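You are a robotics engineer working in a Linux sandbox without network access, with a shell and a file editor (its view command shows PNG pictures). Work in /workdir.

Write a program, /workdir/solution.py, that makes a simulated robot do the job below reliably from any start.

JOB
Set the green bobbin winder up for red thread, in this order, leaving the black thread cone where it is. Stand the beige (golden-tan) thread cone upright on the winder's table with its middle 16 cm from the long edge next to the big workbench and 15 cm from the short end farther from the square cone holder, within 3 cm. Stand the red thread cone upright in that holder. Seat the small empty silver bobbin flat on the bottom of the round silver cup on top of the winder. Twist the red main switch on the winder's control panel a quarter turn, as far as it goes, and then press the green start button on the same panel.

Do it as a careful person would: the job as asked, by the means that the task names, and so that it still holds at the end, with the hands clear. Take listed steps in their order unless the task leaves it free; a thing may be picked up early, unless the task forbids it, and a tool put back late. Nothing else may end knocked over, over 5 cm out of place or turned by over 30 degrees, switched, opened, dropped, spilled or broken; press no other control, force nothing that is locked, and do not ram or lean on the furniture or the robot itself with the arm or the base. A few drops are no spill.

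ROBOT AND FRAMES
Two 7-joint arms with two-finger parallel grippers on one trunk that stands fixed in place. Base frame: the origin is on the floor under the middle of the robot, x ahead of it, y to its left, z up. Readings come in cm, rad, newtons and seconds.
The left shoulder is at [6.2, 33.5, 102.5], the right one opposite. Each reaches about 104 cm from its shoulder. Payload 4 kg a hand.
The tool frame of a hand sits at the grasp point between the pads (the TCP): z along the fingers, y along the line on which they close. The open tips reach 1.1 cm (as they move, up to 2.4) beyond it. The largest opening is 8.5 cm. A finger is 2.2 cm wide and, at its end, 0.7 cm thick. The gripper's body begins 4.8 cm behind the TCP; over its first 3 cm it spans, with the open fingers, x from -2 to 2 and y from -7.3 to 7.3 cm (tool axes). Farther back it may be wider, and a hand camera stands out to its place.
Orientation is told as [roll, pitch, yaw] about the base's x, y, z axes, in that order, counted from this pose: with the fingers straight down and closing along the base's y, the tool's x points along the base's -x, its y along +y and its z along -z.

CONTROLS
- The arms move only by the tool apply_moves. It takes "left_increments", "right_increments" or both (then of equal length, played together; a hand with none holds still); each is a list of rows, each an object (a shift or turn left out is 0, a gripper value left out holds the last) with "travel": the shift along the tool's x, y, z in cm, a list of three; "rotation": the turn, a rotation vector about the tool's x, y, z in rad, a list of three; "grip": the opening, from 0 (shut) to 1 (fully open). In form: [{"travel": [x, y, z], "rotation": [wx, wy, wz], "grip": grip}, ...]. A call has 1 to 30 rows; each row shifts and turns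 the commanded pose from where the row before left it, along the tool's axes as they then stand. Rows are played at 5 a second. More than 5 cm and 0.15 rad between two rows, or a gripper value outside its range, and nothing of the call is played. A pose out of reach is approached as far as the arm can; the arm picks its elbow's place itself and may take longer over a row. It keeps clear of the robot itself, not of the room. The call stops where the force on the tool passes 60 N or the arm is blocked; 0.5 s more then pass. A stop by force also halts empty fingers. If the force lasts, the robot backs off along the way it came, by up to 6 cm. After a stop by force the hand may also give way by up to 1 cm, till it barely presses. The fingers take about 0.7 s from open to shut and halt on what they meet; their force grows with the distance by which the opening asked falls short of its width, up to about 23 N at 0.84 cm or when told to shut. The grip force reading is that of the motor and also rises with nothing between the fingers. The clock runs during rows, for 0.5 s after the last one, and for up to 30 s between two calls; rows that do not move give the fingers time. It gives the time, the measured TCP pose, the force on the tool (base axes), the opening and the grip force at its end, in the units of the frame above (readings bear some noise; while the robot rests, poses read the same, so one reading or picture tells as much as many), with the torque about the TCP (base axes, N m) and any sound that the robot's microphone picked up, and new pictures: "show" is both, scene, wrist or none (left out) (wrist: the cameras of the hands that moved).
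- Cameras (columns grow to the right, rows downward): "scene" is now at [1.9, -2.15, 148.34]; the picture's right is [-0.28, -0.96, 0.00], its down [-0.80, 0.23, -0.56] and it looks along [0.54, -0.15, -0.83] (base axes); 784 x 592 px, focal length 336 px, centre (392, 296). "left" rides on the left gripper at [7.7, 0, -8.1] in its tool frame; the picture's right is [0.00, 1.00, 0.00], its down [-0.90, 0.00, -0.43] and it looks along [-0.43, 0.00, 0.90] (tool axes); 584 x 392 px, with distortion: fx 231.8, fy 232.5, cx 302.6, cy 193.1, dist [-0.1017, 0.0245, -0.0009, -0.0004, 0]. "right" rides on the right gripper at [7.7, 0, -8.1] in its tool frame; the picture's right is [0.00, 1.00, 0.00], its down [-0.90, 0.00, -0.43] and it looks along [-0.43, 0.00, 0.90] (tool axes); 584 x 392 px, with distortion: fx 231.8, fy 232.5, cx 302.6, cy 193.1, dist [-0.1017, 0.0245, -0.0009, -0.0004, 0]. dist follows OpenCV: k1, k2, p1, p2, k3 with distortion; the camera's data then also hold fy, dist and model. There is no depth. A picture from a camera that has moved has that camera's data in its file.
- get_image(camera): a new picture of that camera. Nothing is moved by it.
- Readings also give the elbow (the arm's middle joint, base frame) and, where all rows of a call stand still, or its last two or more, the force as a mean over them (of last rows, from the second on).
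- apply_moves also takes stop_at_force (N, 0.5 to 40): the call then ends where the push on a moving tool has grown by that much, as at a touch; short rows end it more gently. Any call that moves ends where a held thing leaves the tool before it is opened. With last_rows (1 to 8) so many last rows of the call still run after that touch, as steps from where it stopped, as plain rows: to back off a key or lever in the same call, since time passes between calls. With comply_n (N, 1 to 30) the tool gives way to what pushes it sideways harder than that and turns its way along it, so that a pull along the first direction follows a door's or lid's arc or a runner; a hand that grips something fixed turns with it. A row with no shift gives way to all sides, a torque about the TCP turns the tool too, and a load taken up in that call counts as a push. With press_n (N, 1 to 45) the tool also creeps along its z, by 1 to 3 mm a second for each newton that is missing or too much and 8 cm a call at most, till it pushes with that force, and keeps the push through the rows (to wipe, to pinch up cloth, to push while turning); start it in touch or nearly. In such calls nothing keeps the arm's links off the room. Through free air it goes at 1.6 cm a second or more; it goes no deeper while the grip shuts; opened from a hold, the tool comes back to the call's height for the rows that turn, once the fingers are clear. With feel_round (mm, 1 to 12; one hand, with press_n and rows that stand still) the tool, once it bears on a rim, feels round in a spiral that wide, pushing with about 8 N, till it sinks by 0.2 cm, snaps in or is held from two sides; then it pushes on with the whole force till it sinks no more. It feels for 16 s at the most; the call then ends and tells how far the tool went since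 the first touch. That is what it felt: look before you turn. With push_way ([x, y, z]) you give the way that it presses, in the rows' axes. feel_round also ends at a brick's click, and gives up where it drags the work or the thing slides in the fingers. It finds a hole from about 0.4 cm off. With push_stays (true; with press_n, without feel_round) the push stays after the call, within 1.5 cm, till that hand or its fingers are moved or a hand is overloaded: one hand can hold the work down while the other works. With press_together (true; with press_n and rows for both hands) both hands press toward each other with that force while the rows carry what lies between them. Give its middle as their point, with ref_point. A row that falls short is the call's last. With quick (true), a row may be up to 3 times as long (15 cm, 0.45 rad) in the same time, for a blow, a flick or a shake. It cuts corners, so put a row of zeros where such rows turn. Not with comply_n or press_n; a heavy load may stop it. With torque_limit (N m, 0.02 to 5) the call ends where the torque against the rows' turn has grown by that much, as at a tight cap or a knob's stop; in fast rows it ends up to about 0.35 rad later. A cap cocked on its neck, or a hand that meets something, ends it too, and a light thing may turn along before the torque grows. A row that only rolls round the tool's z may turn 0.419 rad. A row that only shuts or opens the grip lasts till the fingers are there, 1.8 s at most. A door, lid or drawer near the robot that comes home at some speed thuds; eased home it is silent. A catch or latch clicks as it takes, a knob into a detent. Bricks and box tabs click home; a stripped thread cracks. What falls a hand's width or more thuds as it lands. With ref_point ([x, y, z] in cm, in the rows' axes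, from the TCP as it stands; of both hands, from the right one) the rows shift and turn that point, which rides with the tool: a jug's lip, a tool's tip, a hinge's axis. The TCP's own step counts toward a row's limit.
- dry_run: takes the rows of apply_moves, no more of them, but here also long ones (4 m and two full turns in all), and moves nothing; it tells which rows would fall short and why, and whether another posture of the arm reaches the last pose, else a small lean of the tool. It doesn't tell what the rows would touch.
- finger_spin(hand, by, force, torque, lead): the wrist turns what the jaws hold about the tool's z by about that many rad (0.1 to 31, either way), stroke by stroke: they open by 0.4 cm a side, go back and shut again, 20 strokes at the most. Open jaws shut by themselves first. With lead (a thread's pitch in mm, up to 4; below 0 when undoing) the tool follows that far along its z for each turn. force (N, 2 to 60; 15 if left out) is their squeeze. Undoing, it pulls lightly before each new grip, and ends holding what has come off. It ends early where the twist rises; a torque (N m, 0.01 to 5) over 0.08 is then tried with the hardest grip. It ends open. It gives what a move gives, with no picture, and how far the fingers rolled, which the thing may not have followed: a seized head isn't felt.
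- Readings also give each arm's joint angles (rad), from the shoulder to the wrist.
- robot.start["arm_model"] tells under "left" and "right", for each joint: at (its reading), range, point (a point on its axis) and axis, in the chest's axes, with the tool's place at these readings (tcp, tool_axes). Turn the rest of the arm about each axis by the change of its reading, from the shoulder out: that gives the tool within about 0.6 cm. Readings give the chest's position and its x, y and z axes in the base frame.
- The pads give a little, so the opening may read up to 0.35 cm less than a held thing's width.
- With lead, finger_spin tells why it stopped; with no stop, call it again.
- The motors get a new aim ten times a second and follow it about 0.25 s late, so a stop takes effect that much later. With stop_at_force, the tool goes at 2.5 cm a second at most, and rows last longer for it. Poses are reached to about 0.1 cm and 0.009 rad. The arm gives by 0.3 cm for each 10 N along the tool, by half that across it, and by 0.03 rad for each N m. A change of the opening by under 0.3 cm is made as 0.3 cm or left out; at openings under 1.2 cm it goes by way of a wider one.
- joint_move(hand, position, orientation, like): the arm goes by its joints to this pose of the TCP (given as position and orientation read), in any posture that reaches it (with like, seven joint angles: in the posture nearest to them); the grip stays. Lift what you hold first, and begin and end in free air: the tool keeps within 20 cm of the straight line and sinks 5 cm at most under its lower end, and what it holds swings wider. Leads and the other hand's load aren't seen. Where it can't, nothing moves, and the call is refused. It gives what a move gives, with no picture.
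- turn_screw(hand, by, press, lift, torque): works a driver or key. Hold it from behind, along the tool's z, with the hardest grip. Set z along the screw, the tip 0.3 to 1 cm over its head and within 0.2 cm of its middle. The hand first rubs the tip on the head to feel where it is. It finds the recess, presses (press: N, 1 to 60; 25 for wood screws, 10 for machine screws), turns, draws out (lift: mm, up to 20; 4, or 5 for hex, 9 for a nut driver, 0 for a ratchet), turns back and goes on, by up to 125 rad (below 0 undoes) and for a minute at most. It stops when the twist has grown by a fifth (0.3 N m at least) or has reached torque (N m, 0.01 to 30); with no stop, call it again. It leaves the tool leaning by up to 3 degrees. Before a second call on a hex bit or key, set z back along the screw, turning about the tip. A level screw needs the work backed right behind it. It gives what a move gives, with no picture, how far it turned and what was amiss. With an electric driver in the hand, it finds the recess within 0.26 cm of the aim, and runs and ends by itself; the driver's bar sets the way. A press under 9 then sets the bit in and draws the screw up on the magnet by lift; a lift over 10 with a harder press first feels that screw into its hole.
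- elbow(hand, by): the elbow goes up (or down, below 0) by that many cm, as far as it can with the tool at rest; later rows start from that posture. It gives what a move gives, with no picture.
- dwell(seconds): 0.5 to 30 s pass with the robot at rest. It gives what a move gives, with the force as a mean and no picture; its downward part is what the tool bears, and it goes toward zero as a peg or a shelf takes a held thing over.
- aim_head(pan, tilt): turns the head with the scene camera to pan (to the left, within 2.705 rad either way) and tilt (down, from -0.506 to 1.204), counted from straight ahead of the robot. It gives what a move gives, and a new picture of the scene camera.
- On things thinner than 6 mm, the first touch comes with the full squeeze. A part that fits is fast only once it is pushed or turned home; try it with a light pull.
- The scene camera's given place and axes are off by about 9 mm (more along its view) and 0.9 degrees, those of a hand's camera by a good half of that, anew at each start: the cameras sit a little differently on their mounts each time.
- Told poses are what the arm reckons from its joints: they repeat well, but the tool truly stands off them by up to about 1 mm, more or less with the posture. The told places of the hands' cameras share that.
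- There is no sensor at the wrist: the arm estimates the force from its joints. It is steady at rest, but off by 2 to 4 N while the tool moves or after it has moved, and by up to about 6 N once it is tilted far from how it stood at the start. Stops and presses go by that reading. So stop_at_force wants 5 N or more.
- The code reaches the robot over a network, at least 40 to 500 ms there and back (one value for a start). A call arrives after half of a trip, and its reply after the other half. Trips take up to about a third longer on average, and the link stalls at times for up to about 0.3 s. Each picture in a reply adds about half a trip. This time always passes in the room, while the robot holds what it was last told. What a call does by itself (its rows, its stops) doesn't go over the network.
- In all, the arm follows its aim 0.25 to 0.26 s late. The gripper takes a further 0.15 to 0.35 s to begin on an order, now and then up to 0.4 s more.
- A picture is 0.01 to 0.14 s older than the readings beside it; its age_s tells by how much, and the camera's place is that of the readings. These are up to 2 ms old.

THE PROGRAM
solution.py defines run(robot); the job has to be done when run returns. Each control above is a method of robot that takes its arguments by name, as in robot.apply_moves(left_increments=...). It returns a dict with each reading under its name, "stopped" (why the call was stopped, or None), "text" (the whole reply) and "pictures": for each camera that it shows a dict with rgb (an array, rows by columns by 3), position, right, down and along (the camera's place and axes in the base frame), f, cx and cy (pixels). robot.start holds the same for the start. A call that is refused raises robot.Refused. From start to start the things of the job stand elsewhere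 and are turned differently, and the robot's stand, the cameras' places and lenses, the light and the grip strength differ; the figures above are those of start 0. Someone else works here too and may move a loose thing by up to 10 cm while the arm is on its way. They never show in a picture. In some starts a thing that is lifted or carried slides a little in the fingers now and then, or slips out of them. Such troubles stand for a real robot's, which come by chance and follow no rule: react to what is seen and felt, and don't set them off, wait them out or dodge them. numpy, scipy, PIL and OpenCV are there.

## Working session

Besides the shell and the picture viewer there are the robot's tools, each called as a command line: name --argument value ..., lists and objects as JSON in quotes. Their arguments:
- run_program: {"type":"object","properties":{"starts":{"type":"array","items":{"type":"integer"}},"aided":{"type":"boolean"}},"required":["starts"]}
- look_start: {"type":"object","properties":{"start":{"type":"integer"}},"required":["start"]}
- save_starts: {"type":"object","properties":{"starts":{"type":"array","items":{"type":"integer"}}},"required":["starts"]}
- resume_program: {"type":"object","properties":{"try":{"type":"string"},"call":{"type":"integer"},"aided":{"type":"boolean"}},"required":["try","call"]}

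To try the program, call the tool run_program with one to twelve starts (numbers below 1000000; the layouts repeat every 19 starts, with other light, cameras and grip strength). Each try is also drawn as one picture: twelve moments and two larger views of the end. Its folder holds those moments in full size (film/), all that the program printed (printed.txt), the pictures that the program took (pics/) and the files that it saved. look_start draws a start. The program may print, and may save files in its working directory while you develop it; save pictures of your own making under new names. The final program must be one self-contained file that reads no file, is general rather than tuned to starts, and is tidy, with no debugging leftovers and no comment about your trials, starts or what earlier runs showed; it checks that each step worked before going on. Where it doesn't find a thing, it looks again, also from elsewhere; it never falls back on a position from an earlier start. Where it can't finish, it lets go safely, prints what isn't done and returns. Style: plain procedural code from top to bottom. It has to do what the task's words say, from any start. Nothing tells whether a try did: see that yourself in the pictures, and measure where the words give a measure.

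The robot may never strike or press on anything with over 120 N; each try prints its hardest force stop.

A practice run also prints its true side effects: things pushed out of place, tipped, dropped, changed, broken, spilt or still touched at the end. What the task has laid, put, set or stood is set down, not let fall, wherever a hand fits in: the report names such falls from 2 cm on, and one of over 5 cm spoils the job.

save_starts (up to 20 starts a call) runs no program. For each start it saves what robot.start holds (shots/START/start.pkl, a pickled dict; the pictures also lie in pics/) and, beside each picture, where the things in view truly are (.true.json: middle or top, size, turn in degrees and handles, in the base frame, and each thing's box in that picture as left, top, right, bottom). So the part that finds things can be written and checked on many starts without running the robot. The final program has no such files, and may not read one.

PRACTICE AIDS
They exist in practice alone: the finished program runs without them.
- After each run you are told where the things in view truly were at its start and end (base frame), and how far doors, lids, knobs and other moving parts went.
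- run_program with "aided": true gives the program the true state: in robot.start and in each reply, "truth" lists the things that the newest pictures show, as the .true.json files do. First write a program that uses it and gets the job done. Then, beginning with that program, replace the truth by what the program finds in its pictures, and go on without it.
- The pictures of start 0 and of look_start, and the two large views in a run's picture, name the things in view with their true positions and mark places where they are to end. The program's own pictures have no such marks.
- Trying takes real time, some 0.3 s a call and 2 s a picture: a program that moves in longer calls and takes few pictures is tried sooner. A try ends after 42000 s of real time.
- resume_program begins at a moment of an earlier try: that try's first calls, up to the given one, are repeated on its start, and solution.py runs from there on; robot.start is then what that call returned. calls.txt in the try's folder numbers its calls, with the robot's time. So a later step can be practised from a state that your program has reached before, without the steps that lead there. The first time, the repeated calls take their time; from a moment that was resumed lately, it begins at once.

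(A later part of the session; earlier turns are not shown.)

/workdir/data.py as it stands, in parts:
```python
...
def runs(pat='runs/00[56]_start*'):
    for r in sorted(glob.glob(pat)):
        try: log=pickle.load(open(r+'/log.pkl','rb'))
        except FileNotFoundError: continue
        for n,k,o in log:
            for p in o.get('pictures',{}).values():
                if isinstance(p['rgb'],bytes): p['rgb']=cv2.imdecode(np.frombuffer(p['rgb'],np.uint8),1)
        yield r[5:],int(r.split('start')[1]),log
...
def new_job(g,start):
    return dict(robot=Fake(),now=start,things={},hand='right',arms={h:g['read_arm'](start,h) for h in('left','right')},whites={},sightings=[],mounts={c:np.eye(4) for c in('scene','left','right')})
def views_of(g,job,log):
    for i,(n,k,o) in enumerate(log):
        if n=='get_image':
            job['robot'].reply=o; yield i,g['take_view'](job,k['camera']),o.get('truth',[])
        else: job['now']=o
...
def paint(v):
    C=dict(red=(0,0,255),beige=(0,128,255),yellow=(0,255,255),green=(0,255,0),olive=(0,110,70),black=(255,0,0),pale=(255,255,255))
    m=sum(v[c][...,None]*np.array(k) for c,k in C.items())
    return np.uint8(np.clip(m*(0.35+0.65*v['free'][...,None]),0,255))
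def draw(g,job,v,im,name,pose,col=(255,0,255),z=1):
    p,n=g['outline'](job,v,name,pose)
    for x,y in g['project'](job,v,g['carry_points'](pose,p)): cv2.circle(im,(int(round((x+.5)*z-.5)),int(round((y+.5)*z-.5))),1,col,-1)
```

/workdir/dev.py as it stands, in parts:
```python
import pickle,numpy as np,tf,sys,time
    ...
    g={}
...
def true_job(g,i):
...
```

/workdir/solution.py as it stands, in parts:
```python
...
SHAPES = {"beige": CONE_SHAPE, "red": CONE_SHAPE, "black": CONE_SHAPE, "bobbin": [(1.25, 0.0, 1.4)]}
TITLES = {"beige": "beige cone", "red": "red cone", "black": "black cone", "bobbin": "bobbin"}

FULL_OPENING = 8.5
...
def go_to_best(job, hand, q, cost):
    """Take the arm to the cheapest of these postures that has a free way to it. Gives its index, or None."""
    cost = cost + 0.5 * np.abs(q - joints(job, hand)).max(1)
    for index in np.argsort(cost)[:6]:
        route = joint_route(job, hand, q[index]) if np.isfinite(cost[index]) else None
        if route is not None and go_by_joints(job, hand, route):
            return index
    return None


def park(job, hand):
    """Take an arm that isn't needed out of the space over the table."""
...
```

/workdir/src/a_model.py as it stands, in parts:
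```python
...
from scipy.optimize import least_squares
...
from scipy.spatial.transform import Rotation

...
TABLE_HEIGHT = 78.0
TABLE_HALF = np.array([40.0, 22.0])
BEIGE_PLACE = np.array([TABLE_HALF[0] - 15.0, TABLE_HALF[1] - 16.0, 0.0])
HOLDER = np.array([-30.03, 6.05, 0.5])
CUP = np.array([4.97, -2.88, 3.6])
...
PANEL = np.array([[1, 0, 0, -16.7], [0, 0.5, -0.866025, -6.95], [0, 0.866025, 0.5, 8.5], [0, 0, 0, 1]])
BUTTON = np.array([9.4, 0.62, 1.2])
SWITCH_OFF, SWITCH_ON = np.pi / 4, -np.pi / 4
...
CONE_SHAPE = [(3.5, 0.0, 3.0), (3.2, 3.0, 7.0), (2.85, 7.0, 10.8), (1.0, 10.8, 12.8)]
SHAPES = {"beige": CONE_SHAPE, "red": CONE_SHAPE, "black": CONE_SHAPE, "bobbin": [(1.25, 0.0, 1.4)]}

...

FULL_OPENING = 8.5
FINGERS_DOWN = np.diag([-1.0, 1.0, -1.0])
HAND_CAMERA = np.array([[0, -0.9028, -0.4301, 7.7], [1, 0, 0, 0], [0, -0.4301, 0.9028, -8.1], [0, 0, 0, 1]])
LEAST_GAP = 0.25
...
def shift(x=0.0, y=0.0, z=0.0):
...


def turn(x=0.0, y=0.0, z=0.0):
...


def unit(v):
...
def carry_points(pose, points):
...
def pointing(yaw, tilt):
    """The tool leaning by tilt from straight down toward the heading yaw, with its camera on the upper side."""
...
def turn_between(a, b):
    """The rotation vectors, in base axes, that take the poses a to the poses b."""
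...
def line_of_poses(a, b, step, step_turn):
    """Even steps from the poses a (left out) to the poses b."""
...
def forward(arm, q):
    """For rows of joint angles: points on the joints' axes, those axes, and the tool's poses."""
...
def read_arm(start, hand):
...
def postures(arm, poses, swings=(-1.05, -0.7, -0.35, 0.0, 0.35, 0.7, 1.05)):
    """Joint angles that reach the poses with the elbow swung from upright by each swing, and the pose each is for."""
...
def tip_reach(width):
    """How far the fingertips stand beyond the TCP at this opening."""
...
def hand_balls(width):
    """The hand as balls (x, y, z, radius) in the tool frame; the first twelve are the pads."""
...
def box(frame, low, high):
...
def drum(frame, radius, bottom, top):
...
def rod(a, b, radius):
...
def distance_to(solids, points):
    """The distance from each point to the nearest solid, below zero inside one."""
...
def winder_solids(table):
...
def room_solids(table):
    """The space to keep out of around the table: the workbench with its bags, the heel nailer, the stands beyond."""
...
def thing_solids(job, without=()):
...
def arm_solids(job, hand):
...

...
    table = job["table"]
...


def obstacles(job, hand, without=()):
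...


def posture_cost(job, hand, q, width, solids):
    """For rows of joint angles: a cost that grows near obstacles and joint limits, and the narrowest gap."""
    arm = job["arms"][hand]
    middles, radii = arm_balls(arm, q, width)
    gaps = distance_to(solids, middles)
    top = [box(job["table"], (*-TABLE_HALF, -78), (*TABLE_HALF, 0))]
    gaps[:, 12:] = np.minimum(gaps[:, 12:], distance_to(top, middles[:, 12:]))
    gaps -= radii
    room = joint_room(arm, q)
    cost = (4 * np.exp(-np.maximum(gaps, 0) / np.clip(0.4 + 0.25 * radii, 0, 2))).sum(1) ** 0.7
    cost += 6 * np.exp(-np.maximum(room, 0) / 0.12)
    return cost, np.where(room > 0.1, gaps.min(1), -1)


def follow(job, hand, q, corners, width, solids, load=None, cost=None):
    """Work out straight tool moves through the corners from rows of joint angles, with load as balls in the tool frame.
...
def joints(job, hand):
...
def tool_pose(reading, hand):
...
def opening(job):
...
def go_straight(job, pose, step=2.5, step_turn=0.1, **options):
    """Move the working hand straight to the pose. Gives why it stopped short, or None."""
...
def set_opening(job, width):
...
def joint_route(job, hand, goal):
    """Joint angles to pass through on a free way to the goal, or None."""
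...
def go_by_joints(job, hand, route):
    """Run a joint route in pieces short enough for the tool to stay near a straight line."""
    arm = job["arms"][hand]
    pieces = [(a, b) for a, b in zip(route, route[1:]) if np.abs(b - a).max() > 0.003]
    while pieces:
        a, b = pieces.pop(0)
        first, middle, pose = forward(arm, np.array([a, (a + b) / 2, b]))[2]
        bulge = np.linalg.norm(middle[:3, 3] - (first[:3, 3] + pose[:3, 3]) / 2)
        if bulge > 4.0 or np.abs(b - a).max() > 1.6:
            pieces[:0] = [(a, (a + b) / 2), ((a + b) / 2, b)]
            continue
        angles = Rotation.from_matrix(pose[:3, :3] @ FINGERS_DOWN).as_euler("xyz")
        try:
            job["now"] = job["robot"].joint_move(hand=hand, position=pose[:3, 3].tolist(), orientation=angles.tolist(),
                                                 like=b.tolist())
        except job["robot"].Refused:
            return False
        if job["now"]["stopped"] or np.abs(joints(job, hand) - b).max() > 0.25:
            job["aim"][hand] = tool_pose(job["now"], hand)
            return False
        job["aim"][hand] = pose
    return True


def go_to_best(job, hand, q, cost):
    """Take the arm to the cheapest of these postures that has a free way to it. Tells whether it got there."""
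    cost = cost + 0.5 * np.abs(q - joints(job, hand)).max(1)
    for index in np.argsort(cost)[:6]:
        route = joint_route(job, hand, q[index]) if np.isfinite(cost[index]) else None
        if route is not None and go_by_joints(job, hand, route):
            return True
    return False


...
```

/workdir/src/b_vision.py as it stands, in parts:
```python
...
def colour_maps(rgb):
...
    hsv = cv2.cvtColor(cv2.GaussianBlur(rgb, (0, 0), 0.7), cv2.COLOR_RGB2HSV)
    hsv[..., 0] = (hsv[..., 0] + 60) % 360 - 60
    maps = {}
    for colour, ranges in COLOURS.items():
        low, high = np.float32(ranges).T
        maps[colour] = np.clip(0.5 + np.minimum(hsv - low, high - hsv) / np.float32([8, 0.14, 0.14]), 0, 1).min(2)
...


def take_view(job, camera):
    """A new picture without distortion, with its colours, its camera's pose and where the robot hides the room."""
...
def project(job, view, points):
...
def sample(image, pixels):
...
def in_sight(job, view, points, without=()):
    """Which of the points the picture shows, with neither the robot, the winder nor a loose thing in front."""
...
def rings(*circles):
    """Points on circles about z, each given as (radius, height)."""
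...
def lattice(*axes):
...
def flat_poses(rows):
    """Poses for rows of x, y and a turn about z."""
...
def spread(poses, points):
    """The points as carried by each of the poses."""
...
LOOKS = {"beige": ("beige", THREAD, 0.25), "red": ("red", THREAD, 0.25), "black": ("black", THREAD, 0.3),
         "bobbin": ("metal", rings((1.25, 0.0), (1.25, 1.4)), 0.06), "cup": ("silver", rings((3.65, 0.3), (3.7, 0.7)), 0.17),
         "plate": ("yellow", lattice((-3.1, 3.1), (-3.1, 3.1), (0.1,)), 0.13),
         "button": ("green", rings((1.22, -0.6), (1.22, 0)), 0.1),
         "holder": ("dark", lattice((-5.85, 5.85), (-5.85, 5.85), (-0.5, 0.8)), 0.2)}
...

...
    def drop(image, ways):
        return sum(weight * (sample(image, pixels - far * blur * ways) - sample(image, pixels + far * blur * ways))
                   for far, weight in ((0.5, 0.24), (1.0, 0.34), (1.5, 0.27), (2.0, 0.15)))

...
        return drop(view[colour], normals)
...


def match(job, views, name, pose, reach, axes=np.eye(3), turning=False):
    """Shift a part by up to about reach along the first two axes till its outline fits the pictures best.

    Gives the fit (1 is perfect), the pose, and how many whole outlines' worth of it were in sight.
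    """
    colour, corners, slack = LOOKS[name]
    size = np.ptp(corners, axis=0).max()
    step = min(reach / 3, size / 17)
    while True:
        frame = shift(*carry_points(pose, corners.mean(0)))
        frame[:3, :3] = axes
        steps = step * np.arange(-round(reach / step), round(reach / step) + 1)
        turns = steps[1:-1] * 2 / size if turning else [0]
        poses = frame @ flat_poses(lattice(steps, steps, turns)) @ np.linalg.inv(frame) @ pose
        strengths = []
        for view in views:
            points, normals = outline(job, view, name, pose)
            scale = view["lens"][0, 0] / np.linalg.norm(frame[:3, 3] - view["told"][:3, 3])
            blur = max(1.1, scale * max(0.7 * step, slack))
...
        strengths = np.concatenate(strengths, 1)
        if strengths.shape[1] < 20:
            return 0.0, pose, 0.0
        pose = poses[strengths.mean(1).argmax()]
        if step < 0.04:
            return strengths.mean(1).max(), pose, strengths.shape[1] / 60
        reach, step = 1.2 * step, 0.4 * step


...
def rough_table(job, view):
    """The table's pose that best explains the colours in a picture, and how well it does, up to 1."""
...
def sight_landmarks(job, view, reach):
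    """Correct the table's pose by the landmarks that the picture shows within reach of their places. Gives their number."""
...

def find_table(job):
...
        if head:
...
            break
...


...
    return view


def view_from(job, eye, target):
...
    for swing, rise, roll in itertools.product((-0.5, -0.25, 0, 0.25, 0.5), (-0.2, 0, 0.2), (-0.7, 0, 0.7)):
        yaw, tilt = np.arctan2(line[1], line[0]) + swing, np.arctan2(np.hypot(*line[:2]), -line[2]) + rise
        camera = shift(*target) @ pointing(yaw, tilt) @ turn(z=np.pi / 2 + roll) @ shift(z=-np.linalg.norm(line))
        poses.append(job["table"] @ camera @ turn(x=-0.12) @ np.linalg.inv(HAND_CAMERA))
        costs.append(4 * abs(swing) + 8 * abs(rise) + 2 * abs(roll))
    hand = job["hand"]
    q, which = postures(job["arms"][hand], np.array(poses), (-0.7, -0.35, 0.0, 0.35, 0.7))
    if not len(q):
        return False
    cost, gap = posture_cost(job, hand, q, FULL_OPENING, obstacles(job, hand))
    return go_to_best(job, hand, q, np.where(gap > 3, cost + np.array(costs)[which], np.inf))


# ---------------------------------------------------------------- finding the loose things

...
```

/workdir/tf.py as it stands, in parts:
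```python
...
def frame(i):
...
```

```bash
cd /workdir
python3 - <<'E'
s=open('src/b_vision.py').read()
a=s.index('def edge_strength');b=s.index('def match(')
s=s[:a]+'''def edge_strength(view, colour, pixels, normals, blur, on_table):
    """How clearly the colour ends at these pixels, up to 1. Bare metal has any kind of edge, and is bluer than the table."""
    def drop(image, ways):
        return sum(weight * (sample(image, pixels - far * blur * ways) - sample(image, pixels + far * blur * ways))
                   for far, weight in ((0.5, 0.24), (1.0, 0.34), (1.5, 0.27), (2.0, 0.15)))

    if colour != "metal":
        return drop(view[colour], normals)
    across, along = drop(view["shade"], normals), drop(view["shade"], normals[:, ::-1] * [1, -1])
    strength = (across ** 2 - along ** 2) / (across ** 2 + along ** 2 + 0.06 ** 2)
    return 0.65 * strength + 0.35 * np.tanh(drop(view["tint"], normals) / 0.025) if on_table else strength


'''+s[b:]
s=s.replace('"bobbin": (None, rings','"bobbin": ("metal", rings')
s=s.replace('''            strengths.append(edge_strength(view, colour, project(job, view, spread(poses, points)), normals, blur))
''','''            pixels = project(job, view, spread(poses, points))
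            strengths.append(edge_strength(view, colour, pixels, normals, blur, pose[2, 3] < TABLE_HEIGHT + 0.3))
''')
s=s.replace('''    maps["silver"] = 1 - maps["olive"]
    return maps
''','''    red, green, blue = np.log(rgb + 0.1).transpose(2, 0, 1)
    return {**maps, "silver": 1 - maps["olive"], "shade": red, "tint": blue - (red + green) / 2}
''').replace('"""For each colour, how surely each pixel has it, from 0 to 1."""','"""For each colour, how surely each pixel has it, from 0 to 1; also its shade and how bluish it is."""')
a=s.index('# ---------------------------------------------------------------- finding the loose things')
s=s[:a].rstrip()+'''


def find_table(job):
    """Look for the winder's table with the head, turning it as far as needed."""
    best, (pan, tilt) = 0.6, job["now"]["head pan, tilt"]
    for head in [None, (pan, tilt - 0.25), (0.0, 0.9), (-0.8, 0.9), (0.8, 0.9), (-1.6, 0.9), (1.6, 0.9)]:
        if head:
            job["now"] = job["robot"].aim_head(pan=head[0], tilt=head[1])
        view = take_view(job, "scene")
        fit, table = rough_table(job, view)
        if fit > best:
            best, job["table"], job["sightings"] = fit, table, []
            sight_landmarks(job, view, 2.0)
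        if best > 0.73:
            break
    return "table" in job


def look(job, camera):
    """A new picture, which also serves to correct the table's pose."""
    view = take_view(job, camera)
    known = sum(sighting[0] == camera for sighting in job["sightings"])
    sight_landmarks(job, view, 1.2 if known > 5 else 2.0 if known > 1 or camera == "scene" else 4.5)
    return view


def view_from(job, eye, target):
    """Put the hand's camera near the eye point, looking at the target; both are in the table frame."""
    line, poses, costs = np.subtract(target, eye), [], []
    for swing, rise, roll in itertools.product((-0.5, -0.25, 0, 0.25, 0.5), (-0.2, 0, 0.2), (-0.7, 0, 0.7)):
        yaw, tilt = np.arctan2(line[1], line[0]) + swing, np.arctan2(np.hypot(*line[:2]), -line[2]) + rise
        camera = shift(*target) @ pointing(yaw, tilt) @ turn(z=np.pi / 2 + roll) @ shift(z=-np.linalg.norm(line))
        poses.append(job["table"] @ camera @ turn(x=-0.12) @ np.linalg.inv(HAND_CAMERA))
        costs.append(4 * abs(swing) + 8 * abs(rise) + 2 * abs(roll))
    hand = job["hand"]
    q, which = postures(job["arms"][hand], np.array(poses), (-0.7, -0.35, 0.0, 0.35, 0.7))
    if not len(q):
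        return False
    cost, gap = posture_cost(job, hand, q, FULL_OPENING, obstacles(job, hand))
    return go_to_best(job, hand, q, np.where(gap > 3, cost + np.array(costs)[which], np.inf))


# ---------------------------------------------------------------- finding the loose things

# Eye points and targets of the hand's camera. The later ones are used only while something is missing.
VIEWPOINTS = [((-22, -26, 32), (-10, -3, 4)), ((4, -26, 32), (-6, -3, 4)), ((-2, -10, 44), (12, -3, 0)),
              ((4, 6, 38), (24, -2, 0)), ((-8, -20, 30), (2, -14, 0)), ((-14, 20, 42), (0, 14, 0)),
              ((-32, -8, 38), (-24, -4, 0))]
CONE_ON_SIDE = shift(z=2.92) @ turn(y=np.radians(95.3)) @ shift(z=-6.4)


def upright(pose):
    return pose[2, 2] > 0.9


def flat_gap(a, b):
    """The level distance between two poses."""
    return np.linalg.norm((a - b)[..., :2, 3], axis=-1)


def ground(places):
    """The height of what a thing stands on at these places of the table frame."""
    x, y = places[..., 0], places[..., 1]
    return np.select([np.hypot(x - CUP[0], y - CUP[1]) < 3.5, (abs(x - HOLDER[0]) < 6) & (abs(y - HOLDER[1]) < 6),
                      (-22 < x) & (x < 11.7) & (-6.9 < y) & (y < 13.2)], [CUP[2], HOLDER[2], 3.0], 0.0)


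def resting_poses(job, name, on_side):
    """A fine grid of the ways in which a thing may rest on the table or the winder."""
    step = 0.6 if name == "bobbin" else 2.0 if on_side else 1.0
    headings = np.radians(np.arange(0, 360, 20)) if on_side else [0]
    rows = lattice(*(np.arange(-half, half + 0.1, step) for half in TABLE_HALF), headings)
    poses = flat_poses(rows)
    poses[:, 2, 3] = ground(rows)
    poses = job["table"] @ poses @ (CONE_ON_SIDE if on_side else np.eye(4))
    middles = spread(poses, LOOKS[name][1].mean(0, keepdims=True))[:, 0]
    return poses[distance_to(winder_solids(job["table"]), middles) > 0.5]


def cone_likeness(job, views, name, poses):
    """For each pose, how much more of the cone's colour lies within its outline than around it."""
    inside, around = rings((2.8, 2), (2.4, 6), (2, 10))[::5], rings((5.5, -1), (5.5, 6), (4.5, 13))[::5]
    total, seen = 0, 0
    for view in views:
        within, outside = (project(job, view, spread(poses, points)) for points in (inside, around))
        colour = view[name] * view["free"]
        total = total + sample(colour, within).mean(1) - 0.8 * sample(colour, outside).mean(1)
        seen = seen + sample(view["free"], within).mean(1)
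    return total / (seen + 0.5)


def bobbin_likeness(job, views, poses):
    """For each pose, how much a patch of the bobbin's size stands out from the bare top as bluish, shaded metal."""
    inside, around = rings((0.4, 1.4), (0.95, 1.4), (0.95, 0.3))[::3], rings((2.3, 0), (2.9, 0))[::2]
    total, seen = 0, 0
    for view in views:
        within, outside = (project(job, view, spread(poses, points)) for points in (inside, around))
        shade, tint = (cv2.GaussianBlur(view[part], (0, 0), 0.8) for part in ("shade", "tint"))
        plain = np.clip((shade + 1.15) / 0.35, 0, 1) * np.clip((0.3 - np.abs(tint - 0.08)) / 0.08, 0, 1) * view["silver"]
        bare = sample(plain, outside)
        bluer = np.median(sample(tint, within), 1) - (sample(tint, outside) * bare).sum(1) / (bare.sum(1) + 0.01)
        shading = np.subtract(*np.percentile(sample(shade, within), (80, 20), axis=1))
        setting = sample(plain, within).mean(1) ** 4 * np.clip((bare + sample(view["olive"], outside)).mean(1) / 0.7, 0, 1)
        nearness = np.minimum(1, 40 / np.linalg.norm(poses[:, :3, 3] - view["told"][:3, 3], axis=1))
        weight = nearness * in_sight(job, view, poses[:, :3, 3] + [0, 0, 1.4], ["bobbin"])
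        total, seen = total + weight * setting * np.tanh(bluer / 0.06) * np.tanh(shading / 0.15), seen + weight
    return total / (seen + 0.3)


def locate(job, views, name, least):
    """Search the whole table for a thing, and note its pose if that fits the pictures at least so well."""
    found = []
    for on_side in (False,) if name == "bobbin" else (False, True):
        poses = resting_poses(job, name, on_side)
        likeness = bobbin_likeness(job, views, poses) if name == "bobbin" else cone_likeness(job, views, name, poses)
        guesses = [(job["table"] @ shift(*CUP), 0.5, 1.6)] if name == "bobbin" else []
        while len(guesses) < 6:
            guesses.append((poses[likeness.argmax()], likeness.max(), 0.7 if name == "bobbin" else 1.8))
            likeness[flat_gap(poses, guesses[-1][0]) < 3] = -9
        for guess, like, reach in guesses:
            fit, pose, seen = match(job, views, name, guess, reach, turning=on_side)
            doubt = 0.9 ** on_side * 0.6 ** sum(flat_gap(pose, empty) < 1.5 for empty in job["missed"][name])
            found.append((fit * np.clip(like / 0.45, 0, 1.2) * seen / (seen + 0.3) * doubt, pose))
    score, pose = max(found, key=lambda entry: entry[0])
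    if score > least:
        job["things"][name] = pose
    return score > least


def survey(job):
    """Look the table over from more and more sides till no thing is missing."""
    views = []
    for viewpoint in VIEWPOINTS:
        if view_from(job, *viewpoint):
            views.append(look(job, job["hand"]))
        last = viewpoint is VIEWPOINTS[-1]
        if len(views) > 2 or views and last:
            if all([name in job["things"] or locate(job, views, name, 0.18 if last else 0.4) for name in SHAPES]):
                return


def confirm(job, name):
    """Measure a thing anew from where the hand is. If it isn't about where it was thought to be, forget its pose."""
    known = job["things"][name]
    for _ in range(2):
        fit, pose, seen = match(job, [look(job, job["hand"])], name, known, 2.3, turning=not upright(known))
        if fit > (0.38 if flat_gap(pose, known) < 0.8 else 0.56):
            job["things"][name] = pose
            return True
    job["missed"][name].append(job["things"].pop(name))
    return False


def others_moved(job, name):
    """Check that the other loose things are where they were, and note the new places of those that aren't."""
    views = [look(job, job["hand"]), look(job, "scene")]
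    moved = False
    for other, known in list(job["things"].items()):
        near = views[:1] if other == "bobbin" else views
        fit, _, seen = match(job, near, other, known, 0.9)
        if other != name and seen > 0.5 and fit < 0.35 and locate(job, near, other, 0.48):
            moved |= flat_gap(job["things"][other], known) > 1
    return moved
'''
open('src/b_vision.py','w').write(s)

s=open('src/a_model.py').read()
s=s.replace('from scipy.spatial.transform','from scipy.sparse.csgraph import dijkstra\nfrom scipy.spatial.transform')
a=s.index('def obstacles(');b=s.index('def posture_cost')
s=s[:a]+'''def surroundings(job, hand, without=()):
    """All that this arm has to keep clear of, apart from the winder and the table. A missing cone may be anywhere."""
    table = job["table"]
    solids = [box(np.eye(4), (-14, -52, 80), (16, 52, 89.6)), rod((-3, 0, 90), (-3, 0, 140), 5),
              rod((-2, -6, 150), (-2, 6, 150), 10), box(table @ shift(*HOLDER[:2]), (-6, -6, 0), (6, 6, 1.5))]
    solids += [rod(arm["point"][0], arm["shoulder"], 6.5) for arm in job["arms"].values()]
    solids += [solid for other in job["arms"] if other != hand for solid in arm_solids(job, other)]
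    if any(cone not in job["things"] for cone in ("beige", "red", "black")):
        solids.append(box(table, (*-TABLE_HALF, 0), (*TABLE_HALF, CONE_SHAPE[-1][2])))
    return solids + room_solids(table) + thing_solids(job, without)


def obstacles(job, hand, without=()):
    return winder_solids(job["table"]) + surroundings(job, hand, without)


'''+s[b:]
s=s.replace('''that has a free way to it. Gives its index, or None."""''','''that has a free way to it. Tells whether it got there."""''').replace('''            return index
    return None


def park''','''            return True
    return False


def park''')
open('src/a_model.py','w').write(s)
E
cat > src/c_steps.py <<'E'


# ---------------------------------------------------------------- planning a pick and a carry

YAWS = np.radians(np.arange(0, 360, 15))


def grip_widths(name):
    """The opening on the way to the thing, and about the one that holds it."""
    return (4.6, 2.5) if name == "bobbin" else (FULL_OPENING, 5.8)


def grasps_on(name, pose):
    """Tool poses in the thing's own frame that keep the fingertips off what it rests on, and a cost for each."""
    grasps, costs = [], []
    if name == "bobbin":
        for tilt, yaw, short in itertools.product(np.radians([0, 10, 20, 30, 42, 52]), YAWS, (0.0, 0.4)):
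            height = 0.2 + 1.1 * np.sin(tilt) + 0.8 * np.cos(tilt)
            grasps.append(turn(z=yaw) @ shift(-short, 0, height) @ pointing(0, tilt) @ shift(z=0.8 - tip_reach(2.5)))
            costs.append(4 * tilt ** 2 + 4 * short)
    elif upright(pose):
        for tilt, yaw in itertools.product(np.radians([35, 45, 55, 63, 71]), YAWS):
            grasps.append(shift(z=8.0) @ pointing(yaw, tilt))
            costs.append(4 * (tilt - 0.9) ** 2)
    else:
        for tilt, yaw, roll in itertools.product(np.radians(np.arange(50, 150, 11)), YAWS, (0, np.pi)):
            grasp = shift(z=6.5 + 1.5 * np.cos(tilt)) @ pointing(yaw, tilt) @ turn(z=roll) @ shift(z=-0.6)
            if carry_points(pose @ grasp, hand_balls(7.0)[:12, :3])[:, 2].min() > pose[2, 3] - 2.95:
                grasps.append(grasp)
                costs.append(4 * (1 + (pose @ grasp)[2, 2]))
    return np.array(grasps), np.array(costs)


def stand_off(name, poses):
    """Where the hand waits before it closes in on a thing, and where it goes after letting go."""
    return poses @ shift(z=-11) if name == "bobbin" else shift(z=7) @ poses @ shift(z=-6)


def lifted(name, poses):
    return poses @ shift(z=-4) if name == "bobbin" else shift(z=3) @ poses


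def load_balls(name, hold):
    """Balls around the held thing, with room to spare, in the tool frame."""
    if name == "bobbin":
        return np.array([[*carry_points(hold, (0, 0, 0.7)), 2.5]])
    return np.c_[carry_points(hold, [*rings((2.4, 1))[::4], (0, 0, 4), (0, 0, 9.5)]), [2.4] * 8 + [4.8, 4.3]]


def standing_at(job, places):
    """A thing's poses upright on these places of the table frame, turned in every way."""
    return np.array([job["table"] @ shift(*place) @ turn(z=yaw) for place in places for yaw in YAWS])


def low_route(job, name, start, end):
    """The corners of a way between two poses that leads around tall things, over bare table and away from its edges."""
    table, radius, solids = job["table"], SHAPES[name][0][0], obstacles(job, job["hand"], [name])
    cells = lattice(*(np.arange(-half, half + 1) for half in TABLE_HALF), [0])
    low, high = (distance_to(solids, carry_points(table, cells + [0, 0, z])) - radius for z in (0.5, 10))
    margin = (TABLE_HALF - np.abs(cells[:, :2])).min(1) - radius
    risk = 1 + 2 * (low < 0.5) + 40 * np.exp(-np.maximum(high - 1, 0) / 0.7) + 12 * np.exp(-np.maximum(margin, 0) / 1.5)
    risk = risk.reshape(np.int32(2 * TABLE_HALF + 1)).T
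    stops = np.vstack([carry_points(np.linalg.inv(table), [start[:3, 3], end[:3, 3]])[:, :2],
                       lattice(np.arange(-33, 34, 3), np.arange(-17, 18, 2))])
    legs = stops[None] - stops[:, None]
    mean_risk = np.mean([sample(risk, np.clip(stops[:, None] + part * legs + TABLE_HALF, 0, 2 * TABLE_HALF))
                         for part in np.linspace(0.01, 0.99, 40)], 0)
    nexts = dijkstra(mean_risk * np.linalg.norm(legs, axis=2) + 10, indices=1, return_predecessors=True)[1]
    route = [nexts[0]]
    while route[-1] != 1:
        route.append(nexts[route[-1]])
    return [carry_points(table, (*stops[stop], 0))[:2] for stop in route[:-1]]


def carry_poses(name, starts, ends, holds, corners, height):
    """For rows of tool poses at both ends: the poses that take the thing past the corners at this height, turning evenly."""
    middles = spread(holds, LOOKS[name][1].mean(0, keepdims=True))[:, 0, :, None]
    first, last = ((poses[:, :2, :3] @ middles)[..., 0] + poses[:, :2, 3] for poses in (starts, ends))
    places = np.stack(np.broadcast_arrays(first, *corners, last))
    covered = np.cumsum(np.linalg.norm(np.diff(places, axis=0, prepend=places[:1]), axis=2) + 1e-6, 0) - 1e-6
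    way = []
    for place, part in zip(places, covered / covered[-1]):
        poses = starts.copy()
        poses[:, :3, :3] = Rotation.from_rotvec(turn_between(starts, ends) * part[:, None]).as_matrix() @ starts[:, :3, :3]
        poses[:, :2, 3] = place - (poses[:, :2, :3] @ middles)[..., 0]
        poses[:, 2, 3] = TABLE_HEIGHT + height + np.linalg.inv(holds)[:, 2, 3]
        way.append(poses)
    return way


def plan_carry(job, name, q, holds, costs, goals):
    """From postures with the thing in the hand, the cheapest way to set it down in one of the goal poses, or None.

    Gives the posture's index and the tool poses to pass through, of which the last sets the thing down.
    """
    hand, arm = job["hand"], job["arms"][job["hand"]]
    wide, width = grip_widths(name)
    solids = obstacles(job, hand, [name])
    placed = solids + [drum(goals[0], *part) for part in SHAPES[name]]
    source = np.repeat(np.arange(len(q)), len(goals))
    starts, ends = forward(arm, q)[2][source], (goals @ np.linalg.inv(holds)[:, None]).reshape(-1, 4, 4)
    end_q, which = postures(arm, ends, (-0.6, 0.0, 0.6))
    if not len(end_q):
        return None
    cost, gap = posture_cost(job, hand, end_q, wide, solids)
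    guess = np.full(len(ends), np.inf)
    np.minimum.at(guess, which, np.where(gap > LEAST_GAP, cost, np.inf))
    effort = costs[source] + 0.6 * np.linalg.norm(turn_between(starts, ends), axis=1)
    order = np.argsort(guess + effort)[:np.isfinite(guess).sum()]
    route = low_route(job, name, starts[0] @ holds[0], goals[0])
    lowest = 5.5 if name == "bobbin" else 7.0
    for rank in range(0, min(len(order), 400), 80):
        chosen, best, plan = order[rank:rank + 80], np.inf, None
        end, held = ends[chosen], holds[source[chosen]]
        load = np.array([load_balls(name, hold) for hold in held])
        for corners, height in ((route, lowest), (route, 10.0), (route, 15.0), ([], 20.0)):
            if best < (guess + effort)[chosen[0]] + 0.6 * height:
                break
            way = carry_poses(name, starts[chosen], end, held, corners, height)
            at, total = follow(job, hand, q[source[chosen]], way[:1], width, solids)
            at, total = follow(job, hand, at, way[1:], width, solids, load, total)
            at, total = follow(job, hand, at, [end], width, solids, None, total)
            total = follow(job, hand, at, [stand_off(name, end)], wide, placed, None, total)[1]
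            total += effort[chosen] + 0.6 * height
            k = total.argmin()
            if total[k] < best:
                best, plan = total[k], (source[chosen[k]], [poses[k] for poses in way + [end]])
        if plan:
            return plan
    return None


def plan_pick(job, name, goals):
    """A posture at the stand-off and a grasp, in the thing's frame, by which it can be taken to a goal, or None."""
    hand, arm = job["hand"], job["arms"][job["hand"]]
    wide, width = grip_widths(name)
    grasps, liking = grasps_on(name, job["things"][name])
    poses = job["things"][name] @ grasps
    q, which = postures(arm, stand_off(name, poses))
    if not len(q):
        return None
    at, cost = follow(job, hand, q, [poses[which]], wide, obstacles(job, hand))
    at, cost = follow(job, hand, at, [lifted(name, poses[which])], width, obstacles(job, hand, [name]), None, cost)
    cost += liking[which] + 0.5 * np.abs(q - joints(job, hand)).max(1)
    order = np.argsort(cost)[:np.isfinite(cost).sum()]
    kept = np.concatenate([order[which[order] == k][:2] for k in range(len(grasps))])
    for _ in range(3):
        plan = len(kept) and plan_carry(job, name, at[kept], np.linalg.inv(grasps[which[kept]]), cost[kept], goals)
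        if not plan:
            break
        best = kept[plan[0]]
        if joint_route(job, hand, q[best]) is not None:
            return q[best], grasps[which[best]]
        kept = kept[np.abs(q[kept] - q[best]).max(1) > 0.6]
    return None


def free_places(job, name):
    """Up to three places on the bare table with room around them, well away from the beige cone's place."""
    places = lattice(np.arange(-31, 32, 2), np.arange(-13, 14, 2), [0])
    room = distance_to(obstacles(job, job["hand"], [name]), carry_points(job["table"], places + [0, 0, 1.5]))
    room = np.minimum(room, np.linalg.norm(places - BEIGE_PLACE, axis=1) - 9)
    chosen = []
    while len(chosen) < 3 and room.max() > 5.5:
        chosen.append(places[room.argmax()])
        room[np.linalg.norm(places - chosen[-1], axis=1) < 14] = 0
    return chosen


# ---------------------------------------------------------------- moving the loose things

def back_off(job, pose):
    """Draw the hand back to the pose, going on once more if a touch stops it."""
    return not go_straight(job, pose, 2.0) or not go_straight(job, pose, 1.0)


def rise(job):
    """Take the empty hand up to above the cones' tops, by the way with most room."""
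    hand = job["hand"]
    pose = job["aim"][hand]
    lack = TABLE_HEIGHT + 20 - pose[2, 3]
    if lack > 0.5:
        ups = np.array([pose @ shift(z=-back * lack) for back in (0.3, 0.0, 0.7, 1.2)])
        ups[:, 2, 3] = pose[2, 3] + lack
        solids = winder_solids(job["table"]) + room_solids(job["table"]) + thing_solids(job)
        back_off(job, ups[follow(job, hand, np.tile(joints(job, hand), (4, 1)), [ups], opening(job), solids)[1].argmin()])


def holding(job, name):
    return 0.85 < opening(job) / grip_widths(name)[1] < 1.2 and job["now"][job["hand"] + "_finger_force"] > 6


def pick_up(job, name, q, grasp):
    """Close in on the thing, looking twice on the way, and lift it. If that fails, the hand ends empty and clear."""
    wide = grip_widths(name)[0]
    if abs(opening(job) - wide) > 0.4:
        set_opening(job, wide)
    planned = job["things"][name]
    if not go_to_best(job, job["hand"], q[None], np.zeros(1)) or others_moved(job, name):
        return False
    if not confirm(job, name) or flat_gap(job["things"][name], planned) > 1.2:
        return False
    planned = job["things"][name]
    away = stand_off(name, planned @ grasp)
    near = line_of_poses(away, planned @ grasp, 0.5, 1)[-7 if name == "bobbin" else -13]
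    arrived = not go_straight(job, away) and not go_straight(job, near)
    if arrived and confirm(job, name) and flat_gap(job["things"][name], planned) < 0.8:
        pose = job["things"][name] @ grasp
        if not go_straight(job, pose, 0.4, stop_at_force=9):
            set_opening(job, 0)
            if holding(job, name):
                go_straight(job, lifted(name, pose), 1.0)
                return True
            set_opening(job, wide)
    back_off(job, away)
    return False


def carry(job, name, hold, choices):
    """Take the held thing to above the first choice of goals that can be reached. Gives the tool pose that sets it down."""
    hand = job["hand"]
    for _ in range(4):
        plans = (plan_carry(job, name, joints(job, hand)[None], hold[None], np.zeros(1), goals) for goals in choices)
        plan = holding(job, name) and next(filter(None, plans), None)
        if not plan:
            break
        *way, end = plan[1]
        for pose in way:
            stopped = go_straight(job, pose, 2.0)
            job["things"][name] = job["aim"][hand] @ hold
            if stopped or not holding(job, name) or others_moved(job, name):
                break
        else:
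            return end
    return None


def straight_below(job, pose):
    """Where a thing at this pose comes to rest if it goes straight down."""
    place = np.linalg.inv(job["table"]) @ pose
    return shift(z=ground(place[:3, 3]) - place[2, 3] + (0 if upright(pose) else CONE_ON_SIDE[2, 3])) @ pose


def move_thing(job, name, goals):
    """Pick the thing up and set it down in one of the goal poses. Tells whether it rests there; None if there is no way."""
    hand, origin = job["hand"], job["things"][name]
    plan = plan_pick(job, name, goals)
    if plan is None:
        return None
    if not pick_up(job, name, *plan):
        return False
    hold = np.linalg.inv(plan[1])
    elsewhere = [origin[None]] + [standing_at(job, [place]) for place in free_places(job, name)]
    end = carry(job, name, hold, [goals] + elsewhere)
    if end is None:
        end = straight_below(job, job["aim"][hand] @ hold) @ plan[1]
    if holding(job, name):
        go_straight(job, shift(z=-1.2) @ end, 0.25, stop_at_force=6)
    gently = holding(job, name) and job["aim"][hand][2, 3] - end[2, 3] < (0.5 if name == "bobbin" else 1.8)
    set_opening(job, grip_widths(name)[0])
    job["things"][name] = end @ hold
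    back_off(job, stand_off(name, end if gently else job["aim"][hand]))
    return confirm(job, name) and gently and bool(flat_gap(job["things"][name], goals[0]) < 1.2)


def make_way(job, name, place):
    """Stand or turn a fallen cone on a free place, or put aside what crowds the place. Tells whether there was a way."""
    pose, goal = job["things"][name], job["table"] @ shift(*place)
    if not upright(pose):
        choices = [(name, standing_at(job, [free])) for free in free_places(job, name)]
        for free in free_places(job, name):
            x, y, _ = carry_points(np.linalg.inv(job["table"]), job["arms"][job["hand"]]["shoulder"]) - free
            choices += [(name, (job["table"] @ shift(*free) @ turn(z=np.arctan2(y, x) + skew) @ CONE_ON_SIDE)[None])
                        for skew in (0, -1.2, 1.2, np.pi)]
    else:
        crowd = [other for other in ("red", "bobbin") if other != name and other in job["things"] and other not in job["done"]
                 and min(flat_gap(job["things"][other], near) for near in (pose, goal)) < SHAPES[other][0][0] * 2.5 + 4]
        choices = [(other, standing_at(job, [free])) for other in crowd for free in free_places(job, other)]
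    return any(move_thing(job, *choice) is not None for choice in choices)


def change_hands(job):
    rise(job)
    park(job, job["hand"])
    job["hand"] = "left" if job["hand"] == "right" else "right"
    if all(sighting[0] != job["hand"] for sighting in job["sightings"]):
        survey(job)


def bring(job, name, place, leeway=0.0):
    """Stand the thing on its place, or up to leeway off it to keep away from a neighbour. Starts over after a mishap."""
    hands_tried = set()
    for _ in range(12):
        if len(job["things"]) < len(SHAPES):
            rise(job)
            survey(job)
        if name not in job["things"]:
            return False
        gaps = [place - (np.linalg.inv(job["table"]) @ pose)[:3, 3] for other, pose in job["things"].items() if other != name]
        away = min(gaps, key=np.linalg.norm, default=place) * [1, 1, 0]
        spot = place + unit(away) * np.clip(13 - np.linalg.norm(away), 0, leeway)
        placed = move_thing(job, name, standing_at(job, [spot]))
        if placed:
            return True
        if placed is None:
            hands_tried.add(job["hand"])
            stuck = len(hands_tried) == 2 or not upright(job["things"][name])
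            if not (stuck and make_way(job, name, place)):
                change_hands(job)
    return False


# ---------------------------------------------------------------- the control panel

def facing_panel(job, x, y, depth, roll):
    """The tool square on to the panel, its shut fingertips depth above the point (x, y) of it."""
    return job["table"] @ PANEL @ shift(x, y, depth + tip_reach(0.6)) @ turn(z=roll + np.pi / 2) @ turn(x=np.pi)


def go_to_panel(job, corners, width):
    """Take a hand to the first of these poses, in a posture from which it can go on through the others."""
    for _ in job["arms"]:
        hand = job["hand"]
        q = postures(job["arms"][hand], corners[0][None], np.linspace(-1.2, 1.2, 13))[0]
        set_opening(job, width)
        if len(q) and go_to_best(job, hand, q, follow(job, hand, q, corners[1:], width, surroundings(job, hand))[1]):
            return True
        change_hands(job)
    return False


def switch_is_on(job):
    """Whether the hand's camera shows the ends of the switch's bar where they are when it is on."""
    view = look(job, job["hand"])
    ends = lattice((-0.3, 0.3), (-1.85, 1.85), (3.3,))
    on, off = (sample(view["red"], project(job, view, carry_points(job["table"] @ PANEL @ turn(z=angle), ends))).mean()
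               for angle in (SWITCH_ON, SWITCH_OFF))
    return on > off + 0.2


def twist_switch(job):
    """Turn the switch's bar till it stops. It lags behind the hand by as much as it pries the fingers apart."""
    path = [(10, SWITCH_OFF), (1.7, SWITCH_OFF), (1.7, SWITCH_ON - 0.5), (10, SWITCH_ON)]
    if not go_to_panel(job, [facing_panel(job, 0, 0, *corner) for corner in path], 3.6):
        return False
    lags, reached = np.radians(np.arange(46)), 0.0
    for _ in range(3):
        for depth in (10, 4.5):
            go_straight(job, facing_panel(job, 0, 0, depth, SWITCH_OFF - reached))
            look(job, job["hand"])
        turned = [reached]
        blocked = go_straight(job, facing_panel(job, 0, 0, 1.7, SWITCH_OFF - reached), 0.4, stop_at_force=9)
        if not blocked and 0.7 < set_opening(job, 0) < 2.6:
            for angle in np.radians([40, 75, *range(87, 130, 6)]):
                if angle > reached:
                    go_straight(job, facing_panel(job, 0, 0, 1.7, SWITCH_OFF - angle), step_turn=0.08)
                    turned.append(angle - np.interp(opening(job), 1.2 / np.cos(lags) + 2.2 * np.tan(lags), lags))
                if len(turned) > 3 and turned[-1] - turned[-3] < 0.07:
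                    break
        set_opening(job, 3.6)
        back_off(job, job["aim"][job["hand"]] @ shift(z=-3))
        back_off(job, facing_panel(job, 0, 0, 10, SWITCH_ON))
        if switch_is_on(job) and max(turned) > 1.4:
            return True
        reached = max(turned) if max(turned) < 1.4 else 0.0
    return False


def press_button(job):
    """Push the button in by small steps, till just after it clicks."""
    def above(height):
        return facing_panel(job, *BUTTON[:2], BUTTON[2] + height, 0)

    if not go_to_panel(job, [above(8), above(-0.5)], 0.0):
        return False
    hand, clicked = job["hand"], False
    for _ in range(2):
        look(job, hand)
        go_straight(job, above(1.0))
        rest = np.array(job["now"][hand + "_wrist_force"])
        for height in np.arange(0.4, -2.2, -0.15):
            stopped = go_straight(job, above(height))
            enough = clicked or stopped or np.linalg.norm(job["now"][hand + "_wrist_force"] - rest) > 45
            clicked |= "click" in job["now"].get("heard", "")
            if enough:
                break
        back_off(job, above(8))
        if clicked:
            break
    return clicked


# ---------------------------------------------------------------- the job

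def run(robot):
    hands = ("left", "right")
    job = {"robot": robot, "now": robot.start, "hand": "right", "arms": {hand: read_arm(robot.start, hand) for hand in hands},
           "aim": {hand: tool_pose(robot.start, hand) for hand in hands}, "whites": {}, "sightings": [],
           "mounts": {camera: np.eye(4) for camera in ("scene", *hands)}, "things": {}, "done": [],
           "missed": {name: [] for name in SHAPES}}
    if find_table(job):
        park(job, "left")
        for step in STEPS:
            if step in PLACES:
                worked = bring(job, step, *PLACES[step])
            else:
                worked = twist_switch(job) if step == "switch" else press_button(job)
            if not worked:
                break
            job["done"].append(step)
        rise(job)
    for step, words in STEPS.items():
        print("Done:" if step in job["done"] else "Not done:", words)
E
python3 - <<'E'
s=open('/workdir/src/a_model.py').read()
s=s.replace('''TITLES = {"beige": "beige cone", "red": "red cone", "black": "black cone", "bobbin": "bobbin"}
''','''
STEPS = {"beige": "stand the beige cone on the table", "red": "stand the red cone in the holder",
         "bobbin": "seat the bobbin in the cup", "switch": "turn the main switch on", "button": "press the start button"}
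# Where each thing goes, and how far off that place it may be put.
PLACES = {"beige": (BEIGE_PLACE, 1.2), "red": (HOLDER, 0.0), "bobbin": (CUP, 0.0)}
''')
open('/workdir/src/a_model.py','w').write(s)
E
cat > t2.py <<'E'
from dev import *
g=load();globals().update(g)
def fake_go(job,hand,route):
    job['now'][hand+'_joint angles']=route[-1].tolist(); return True
g['go_by_joints']=fake_go
pc=g['plan_carry'];last=[None]
def pc2(*a):
    last[0]=pc(*a);return last[0]
g['plan_carry']=pc2
def desc(P,T):
    z=T[:3,:3].T@P[:3,2];return f"yaw{np.degrees(np.arctan2(z[1],z[0])):.0f}/t{np.degrees(np.arccos(-z[2])):.0f}"
def way(T,grasp):
    W=[(np.linalg.inv(T)@w@np.linalg.inv(grasp))[:3,3] for w in last[0][1][:-1]];return f'h{W[-1][2]:.0f} '+' '.join(f'({w[0]:.0f},{w[1]:.0f})' for w in W)
if __name__=='__main__':
  for i in map(int,sys.argv[1:]):
    job=true_job(g,i);T=job['table'];park(job,'left');o=f"{i}"
    for name,(place,lee) in PLACES.items():
        t=time.time()
        away=min([place-(np.linalg.inv(T)@P)[:3,3] for n,P in job['things'].items() if n!=name],key=np.linalg.norm)*[1,1,0];spot=place+unit(away)*np.clip(13-np.linalg.norm(away),0,lee)
        for k in range(2):
            p=plan_pick(job,name,standing_at(job,[spot]))
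            if p: break
            o+=' SWAP';park(job,job['hand']);job['hand']='left' if job['hand']=='right' else 'right'
        if p is None: o+=f' | {name} NONE'
        else:
            fake_go(job,job['hand'],[p[0]])
            o+=f" | {name} {desc(job['things'][name]@p[1],T)} {way(T,p[1])} {time.time()-t:.0f}s"
        job['things'][name]=T@shift(*spot)
    print(o,flush=True)
E
export OMP_NUM_THREADS=1; python3 t2.py 0 1 2 3 4 5 6 7 8 9 > o1 2>&1 & python3 t2.py 10 11 12 13 14 15 16 17 18 > o2 2>&1; wait; cat o1 o2
```

```text
0 | beige yaw99/t55 h7 (-30,6) (-30,-11) (-21,-17) (-12,-17) (6,-13) (12,-1) (25,6) 1s | red yaw-21/t45 h7 (19,-10) (-12,-17) (-21,-17) (-30,-11) (-30,6) 1s | bobbin yaw39/t10 h5 (-16,-18) (3,-11) (5,-3) 2s
1 | beige yaw-121/t55 h7 (-30,6) (-30,-11) (-21,-17) (-12,-17) (6,-13) (12,-1) (26,6) 1s | red yaw-61/t55 h7 (20,-8) (-12,-17) (-21,-17) (-30,-11) (-30,6) 1s | bobbin yaw-31/t10 h5 (15,8) (5,-3) 1s
2 | beige yaw-44/t45 h7 (-30,6) (-30,-11) (-21,-17) (-12,-17) (6,-13) (25,6) 1s | red yaw-59/t55 h7 (17,-19) (12,-13) (-15,-17) (-21,-17) (-30,-11) (-30,6) 1s | bobbin yaw-59/t10 h5 (12,-9) (5,-3) 1s
3 | beige yaw106/t55 h7 (-30,6) (-30,-11) (-21,-17) (-15,-17) (12,-13) (25,6) 1s | red yaw1/t55 h7 (24,-14) (15,-11) (-12,-17) (-21,-17) (-30,-11) (-30,6) 1s | bobbin yaw91/t30 h5 (-5,-15) (3,-13) (5,-3) 1s
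4 | beige yaw100/t55 h7 (-30,6) (-30,-11) (-21,-17) (-12,-17) (15,-11) (25,6) 1s | red yaw-20/t45 h7 (21,-18) (18,-11) (-12,-17) (-21,-17) (-30,-11) (-30,6) 1s | bobbin yaw100/t30 h5 (-9,-17) (3,-13) (5,-3) 2s
5 | beige yaw102/t55 h7 (-30,6) (-30,-11) (-21,-17) (-9,-17) (21,-3) (25,6) 1s | red yaw-18/t55 h7 (9,-19) (6,-13) (-12,-17) (-21,-17) (-30,-11) (-30,6) 1s | bobbin yaw102/t30 h5 (-13,-20) (3,-11) (5,-3) 2s
6 | beige yaw-63/t55 h7 (-30,6) (-30,-11) (-21,-17) (-15,-17) (-0,-15) (25,6) 1s | red yaw-33/t55 h7 (23,-8) (15,-13) (-15,-17) (-21,-17) (-30,-11) (-30,6) 1s | bobbin yaw87/t20 h5 (10,-10) (5,-3) 1s
7 | beige yaw86/t63 h7 (-30,6) (-30,-11) (-21,-17) (-12,-17) (6,-13) (26,7) 1s | red yaw26/t63 h7 (23,-10) (-15,-17) (-21,-17) (-30,-11) (-30,6) 1s | bobbin yaw86/t20 h6 (18,1) (5,-3) 2s
8 | beige yaw-64/t55 h7 (-30,6) (-30,-11) (-21,-17) (-12,-17) (3,-13) (9,-3) (25,6) 1s | red yaw-49/t45 h7 (15,-12) (-15,-17) (-21,-17) (-30,-11) (-30,6) 1s | bobbin yaw-79/t10 h6 (-10,-13) (3,-13) (5,-3) 1s
9 | beige yaw-45/t55 h7 (-30,6) (-30,-11) (-21,-17) (-12,-17) (3,-13) (18,7) (25,7) 1s | red yaw-15/t45 h7 (22,-4) (15,-11) (-12,-17) (-21,-17) (-30,-11) (-30,6) 1s | bobbin yaw-30/t10 h6 (9,-15) (5,-3) 1s
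10 | beige yaw101/t55 h7 (-30,6) (-30,-11) (-21,-17) (-12,-17) (3,-13) (25,6) 1s | red yaw-4/t45 h7 (16,-16) (15,-13) (-15,-17) (-21,-17) (-30,-11) (-30,6) 1s | bobbin yaw86/t30 h5 (8,-10) (5,-3) 0s
11 | beige yaw-62/t55 h7 (-30,6) (-30,-11) (-21,-17) (-12,-17) (6,-13) (12,-1) (25,6) 1s | red yaw-47/t55 h7 (19,-9) (-12,-17) (-21,-17) (-30,-11) (-30,6) 1s | bobbin yaw88/t30 h5 (-6,-14) (3,-13) (5,-3) 1s
12 | beige yaw85/t55 h7 (-30,6) (-30,-11) (-21,-17) (-15,-17) (6,-13) (12,1) (25,6) 1s | red yaw10/t55 h7 (19,-7) (15,-11) (-15,-17) (-21,-17) (-30,-11) (-30,6) 1s | bobbin yaw-20/t10 h6 (-8,-19) (3,-11) (5,-3) 1s
13 | beige yaw-88/t55 h7 (-30,6) (-30,-11) (-21,-17) (-12,-17) (6,-13) (25,6) 1s | red yaw-73/t55 h7 (17,-16) (9,-13) (-15,-17) (-21,-17) (-30,-11) (-30,6) 1s | bobbin yaw-103/t10 h5 (7,-10) (5,-3) 1s
14 | beige yaw-125/t63 h7 (-30,6) (-30,-11) (-21,-17) (-12,-17) (9,-11) (26,6) 1s | red yaw-65/t55 h7 (17,-18) (15,-11) (-12,-17) (-21,-17) (-30,-11) (-30,6) 1s | bobbin yaw-5/t10 h5 (13,5) (5,-3) 1s
15 | beige yaw89/t55 h7 (-30,6) (-30,-11) (-21,-17) (-15,-17) (-3,-15) (25,6) 1s | red yaw-16/t55 h7 (10,-17) (6,-13) (-12,-17) (-21,-17) (-30,-11) (-30,6) 1s | bobbin yaw44/t10 h6 (-3,-15) (3,-11) (5,-3) 2s
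16 | beige yaw108/t45 h7 (-30,6) (-30,-11) (-21,-17) (-15,-17) (6,-13) (25,6) 1s | red yaw-27/t45 h7 (22,-11) (-15,-17) (-21,-17) (-30,-11) (-30,6) 1s | bobbin yaw-117/t0 h5 (-5,-19) (3,-11) (5,-3) 3s
17 | beige yaw-82/t55 h7 (-30,6) (-30,-11) (-21,-17) (-12,-17) (6,-13) (18,7) (25,7) 1s | red yaw38/t63 h7 (23,-4) (15,-11) (-12,-17) (-21,-17) (-30,-11) (-30,6) 1s | bobbin yaw53/t10 h6 (-6,-14) (3,-13) (5,-3) 1s
18 | beige yaw118/t45 h7 (-30,6) (-30,-11) (-21,-17) (-12,-17) (6,-13) (18,5) (25,6) 1s | red yaw-17/t45 h7 (22,-7) (15,-11) (-12,-17) (-21,-17) (-30,-11) (-30,6) 1s | bobbin yaw103/t42 h5 (-14,-15) (-15,-15) (3,-13) (5,-3) 1s
```

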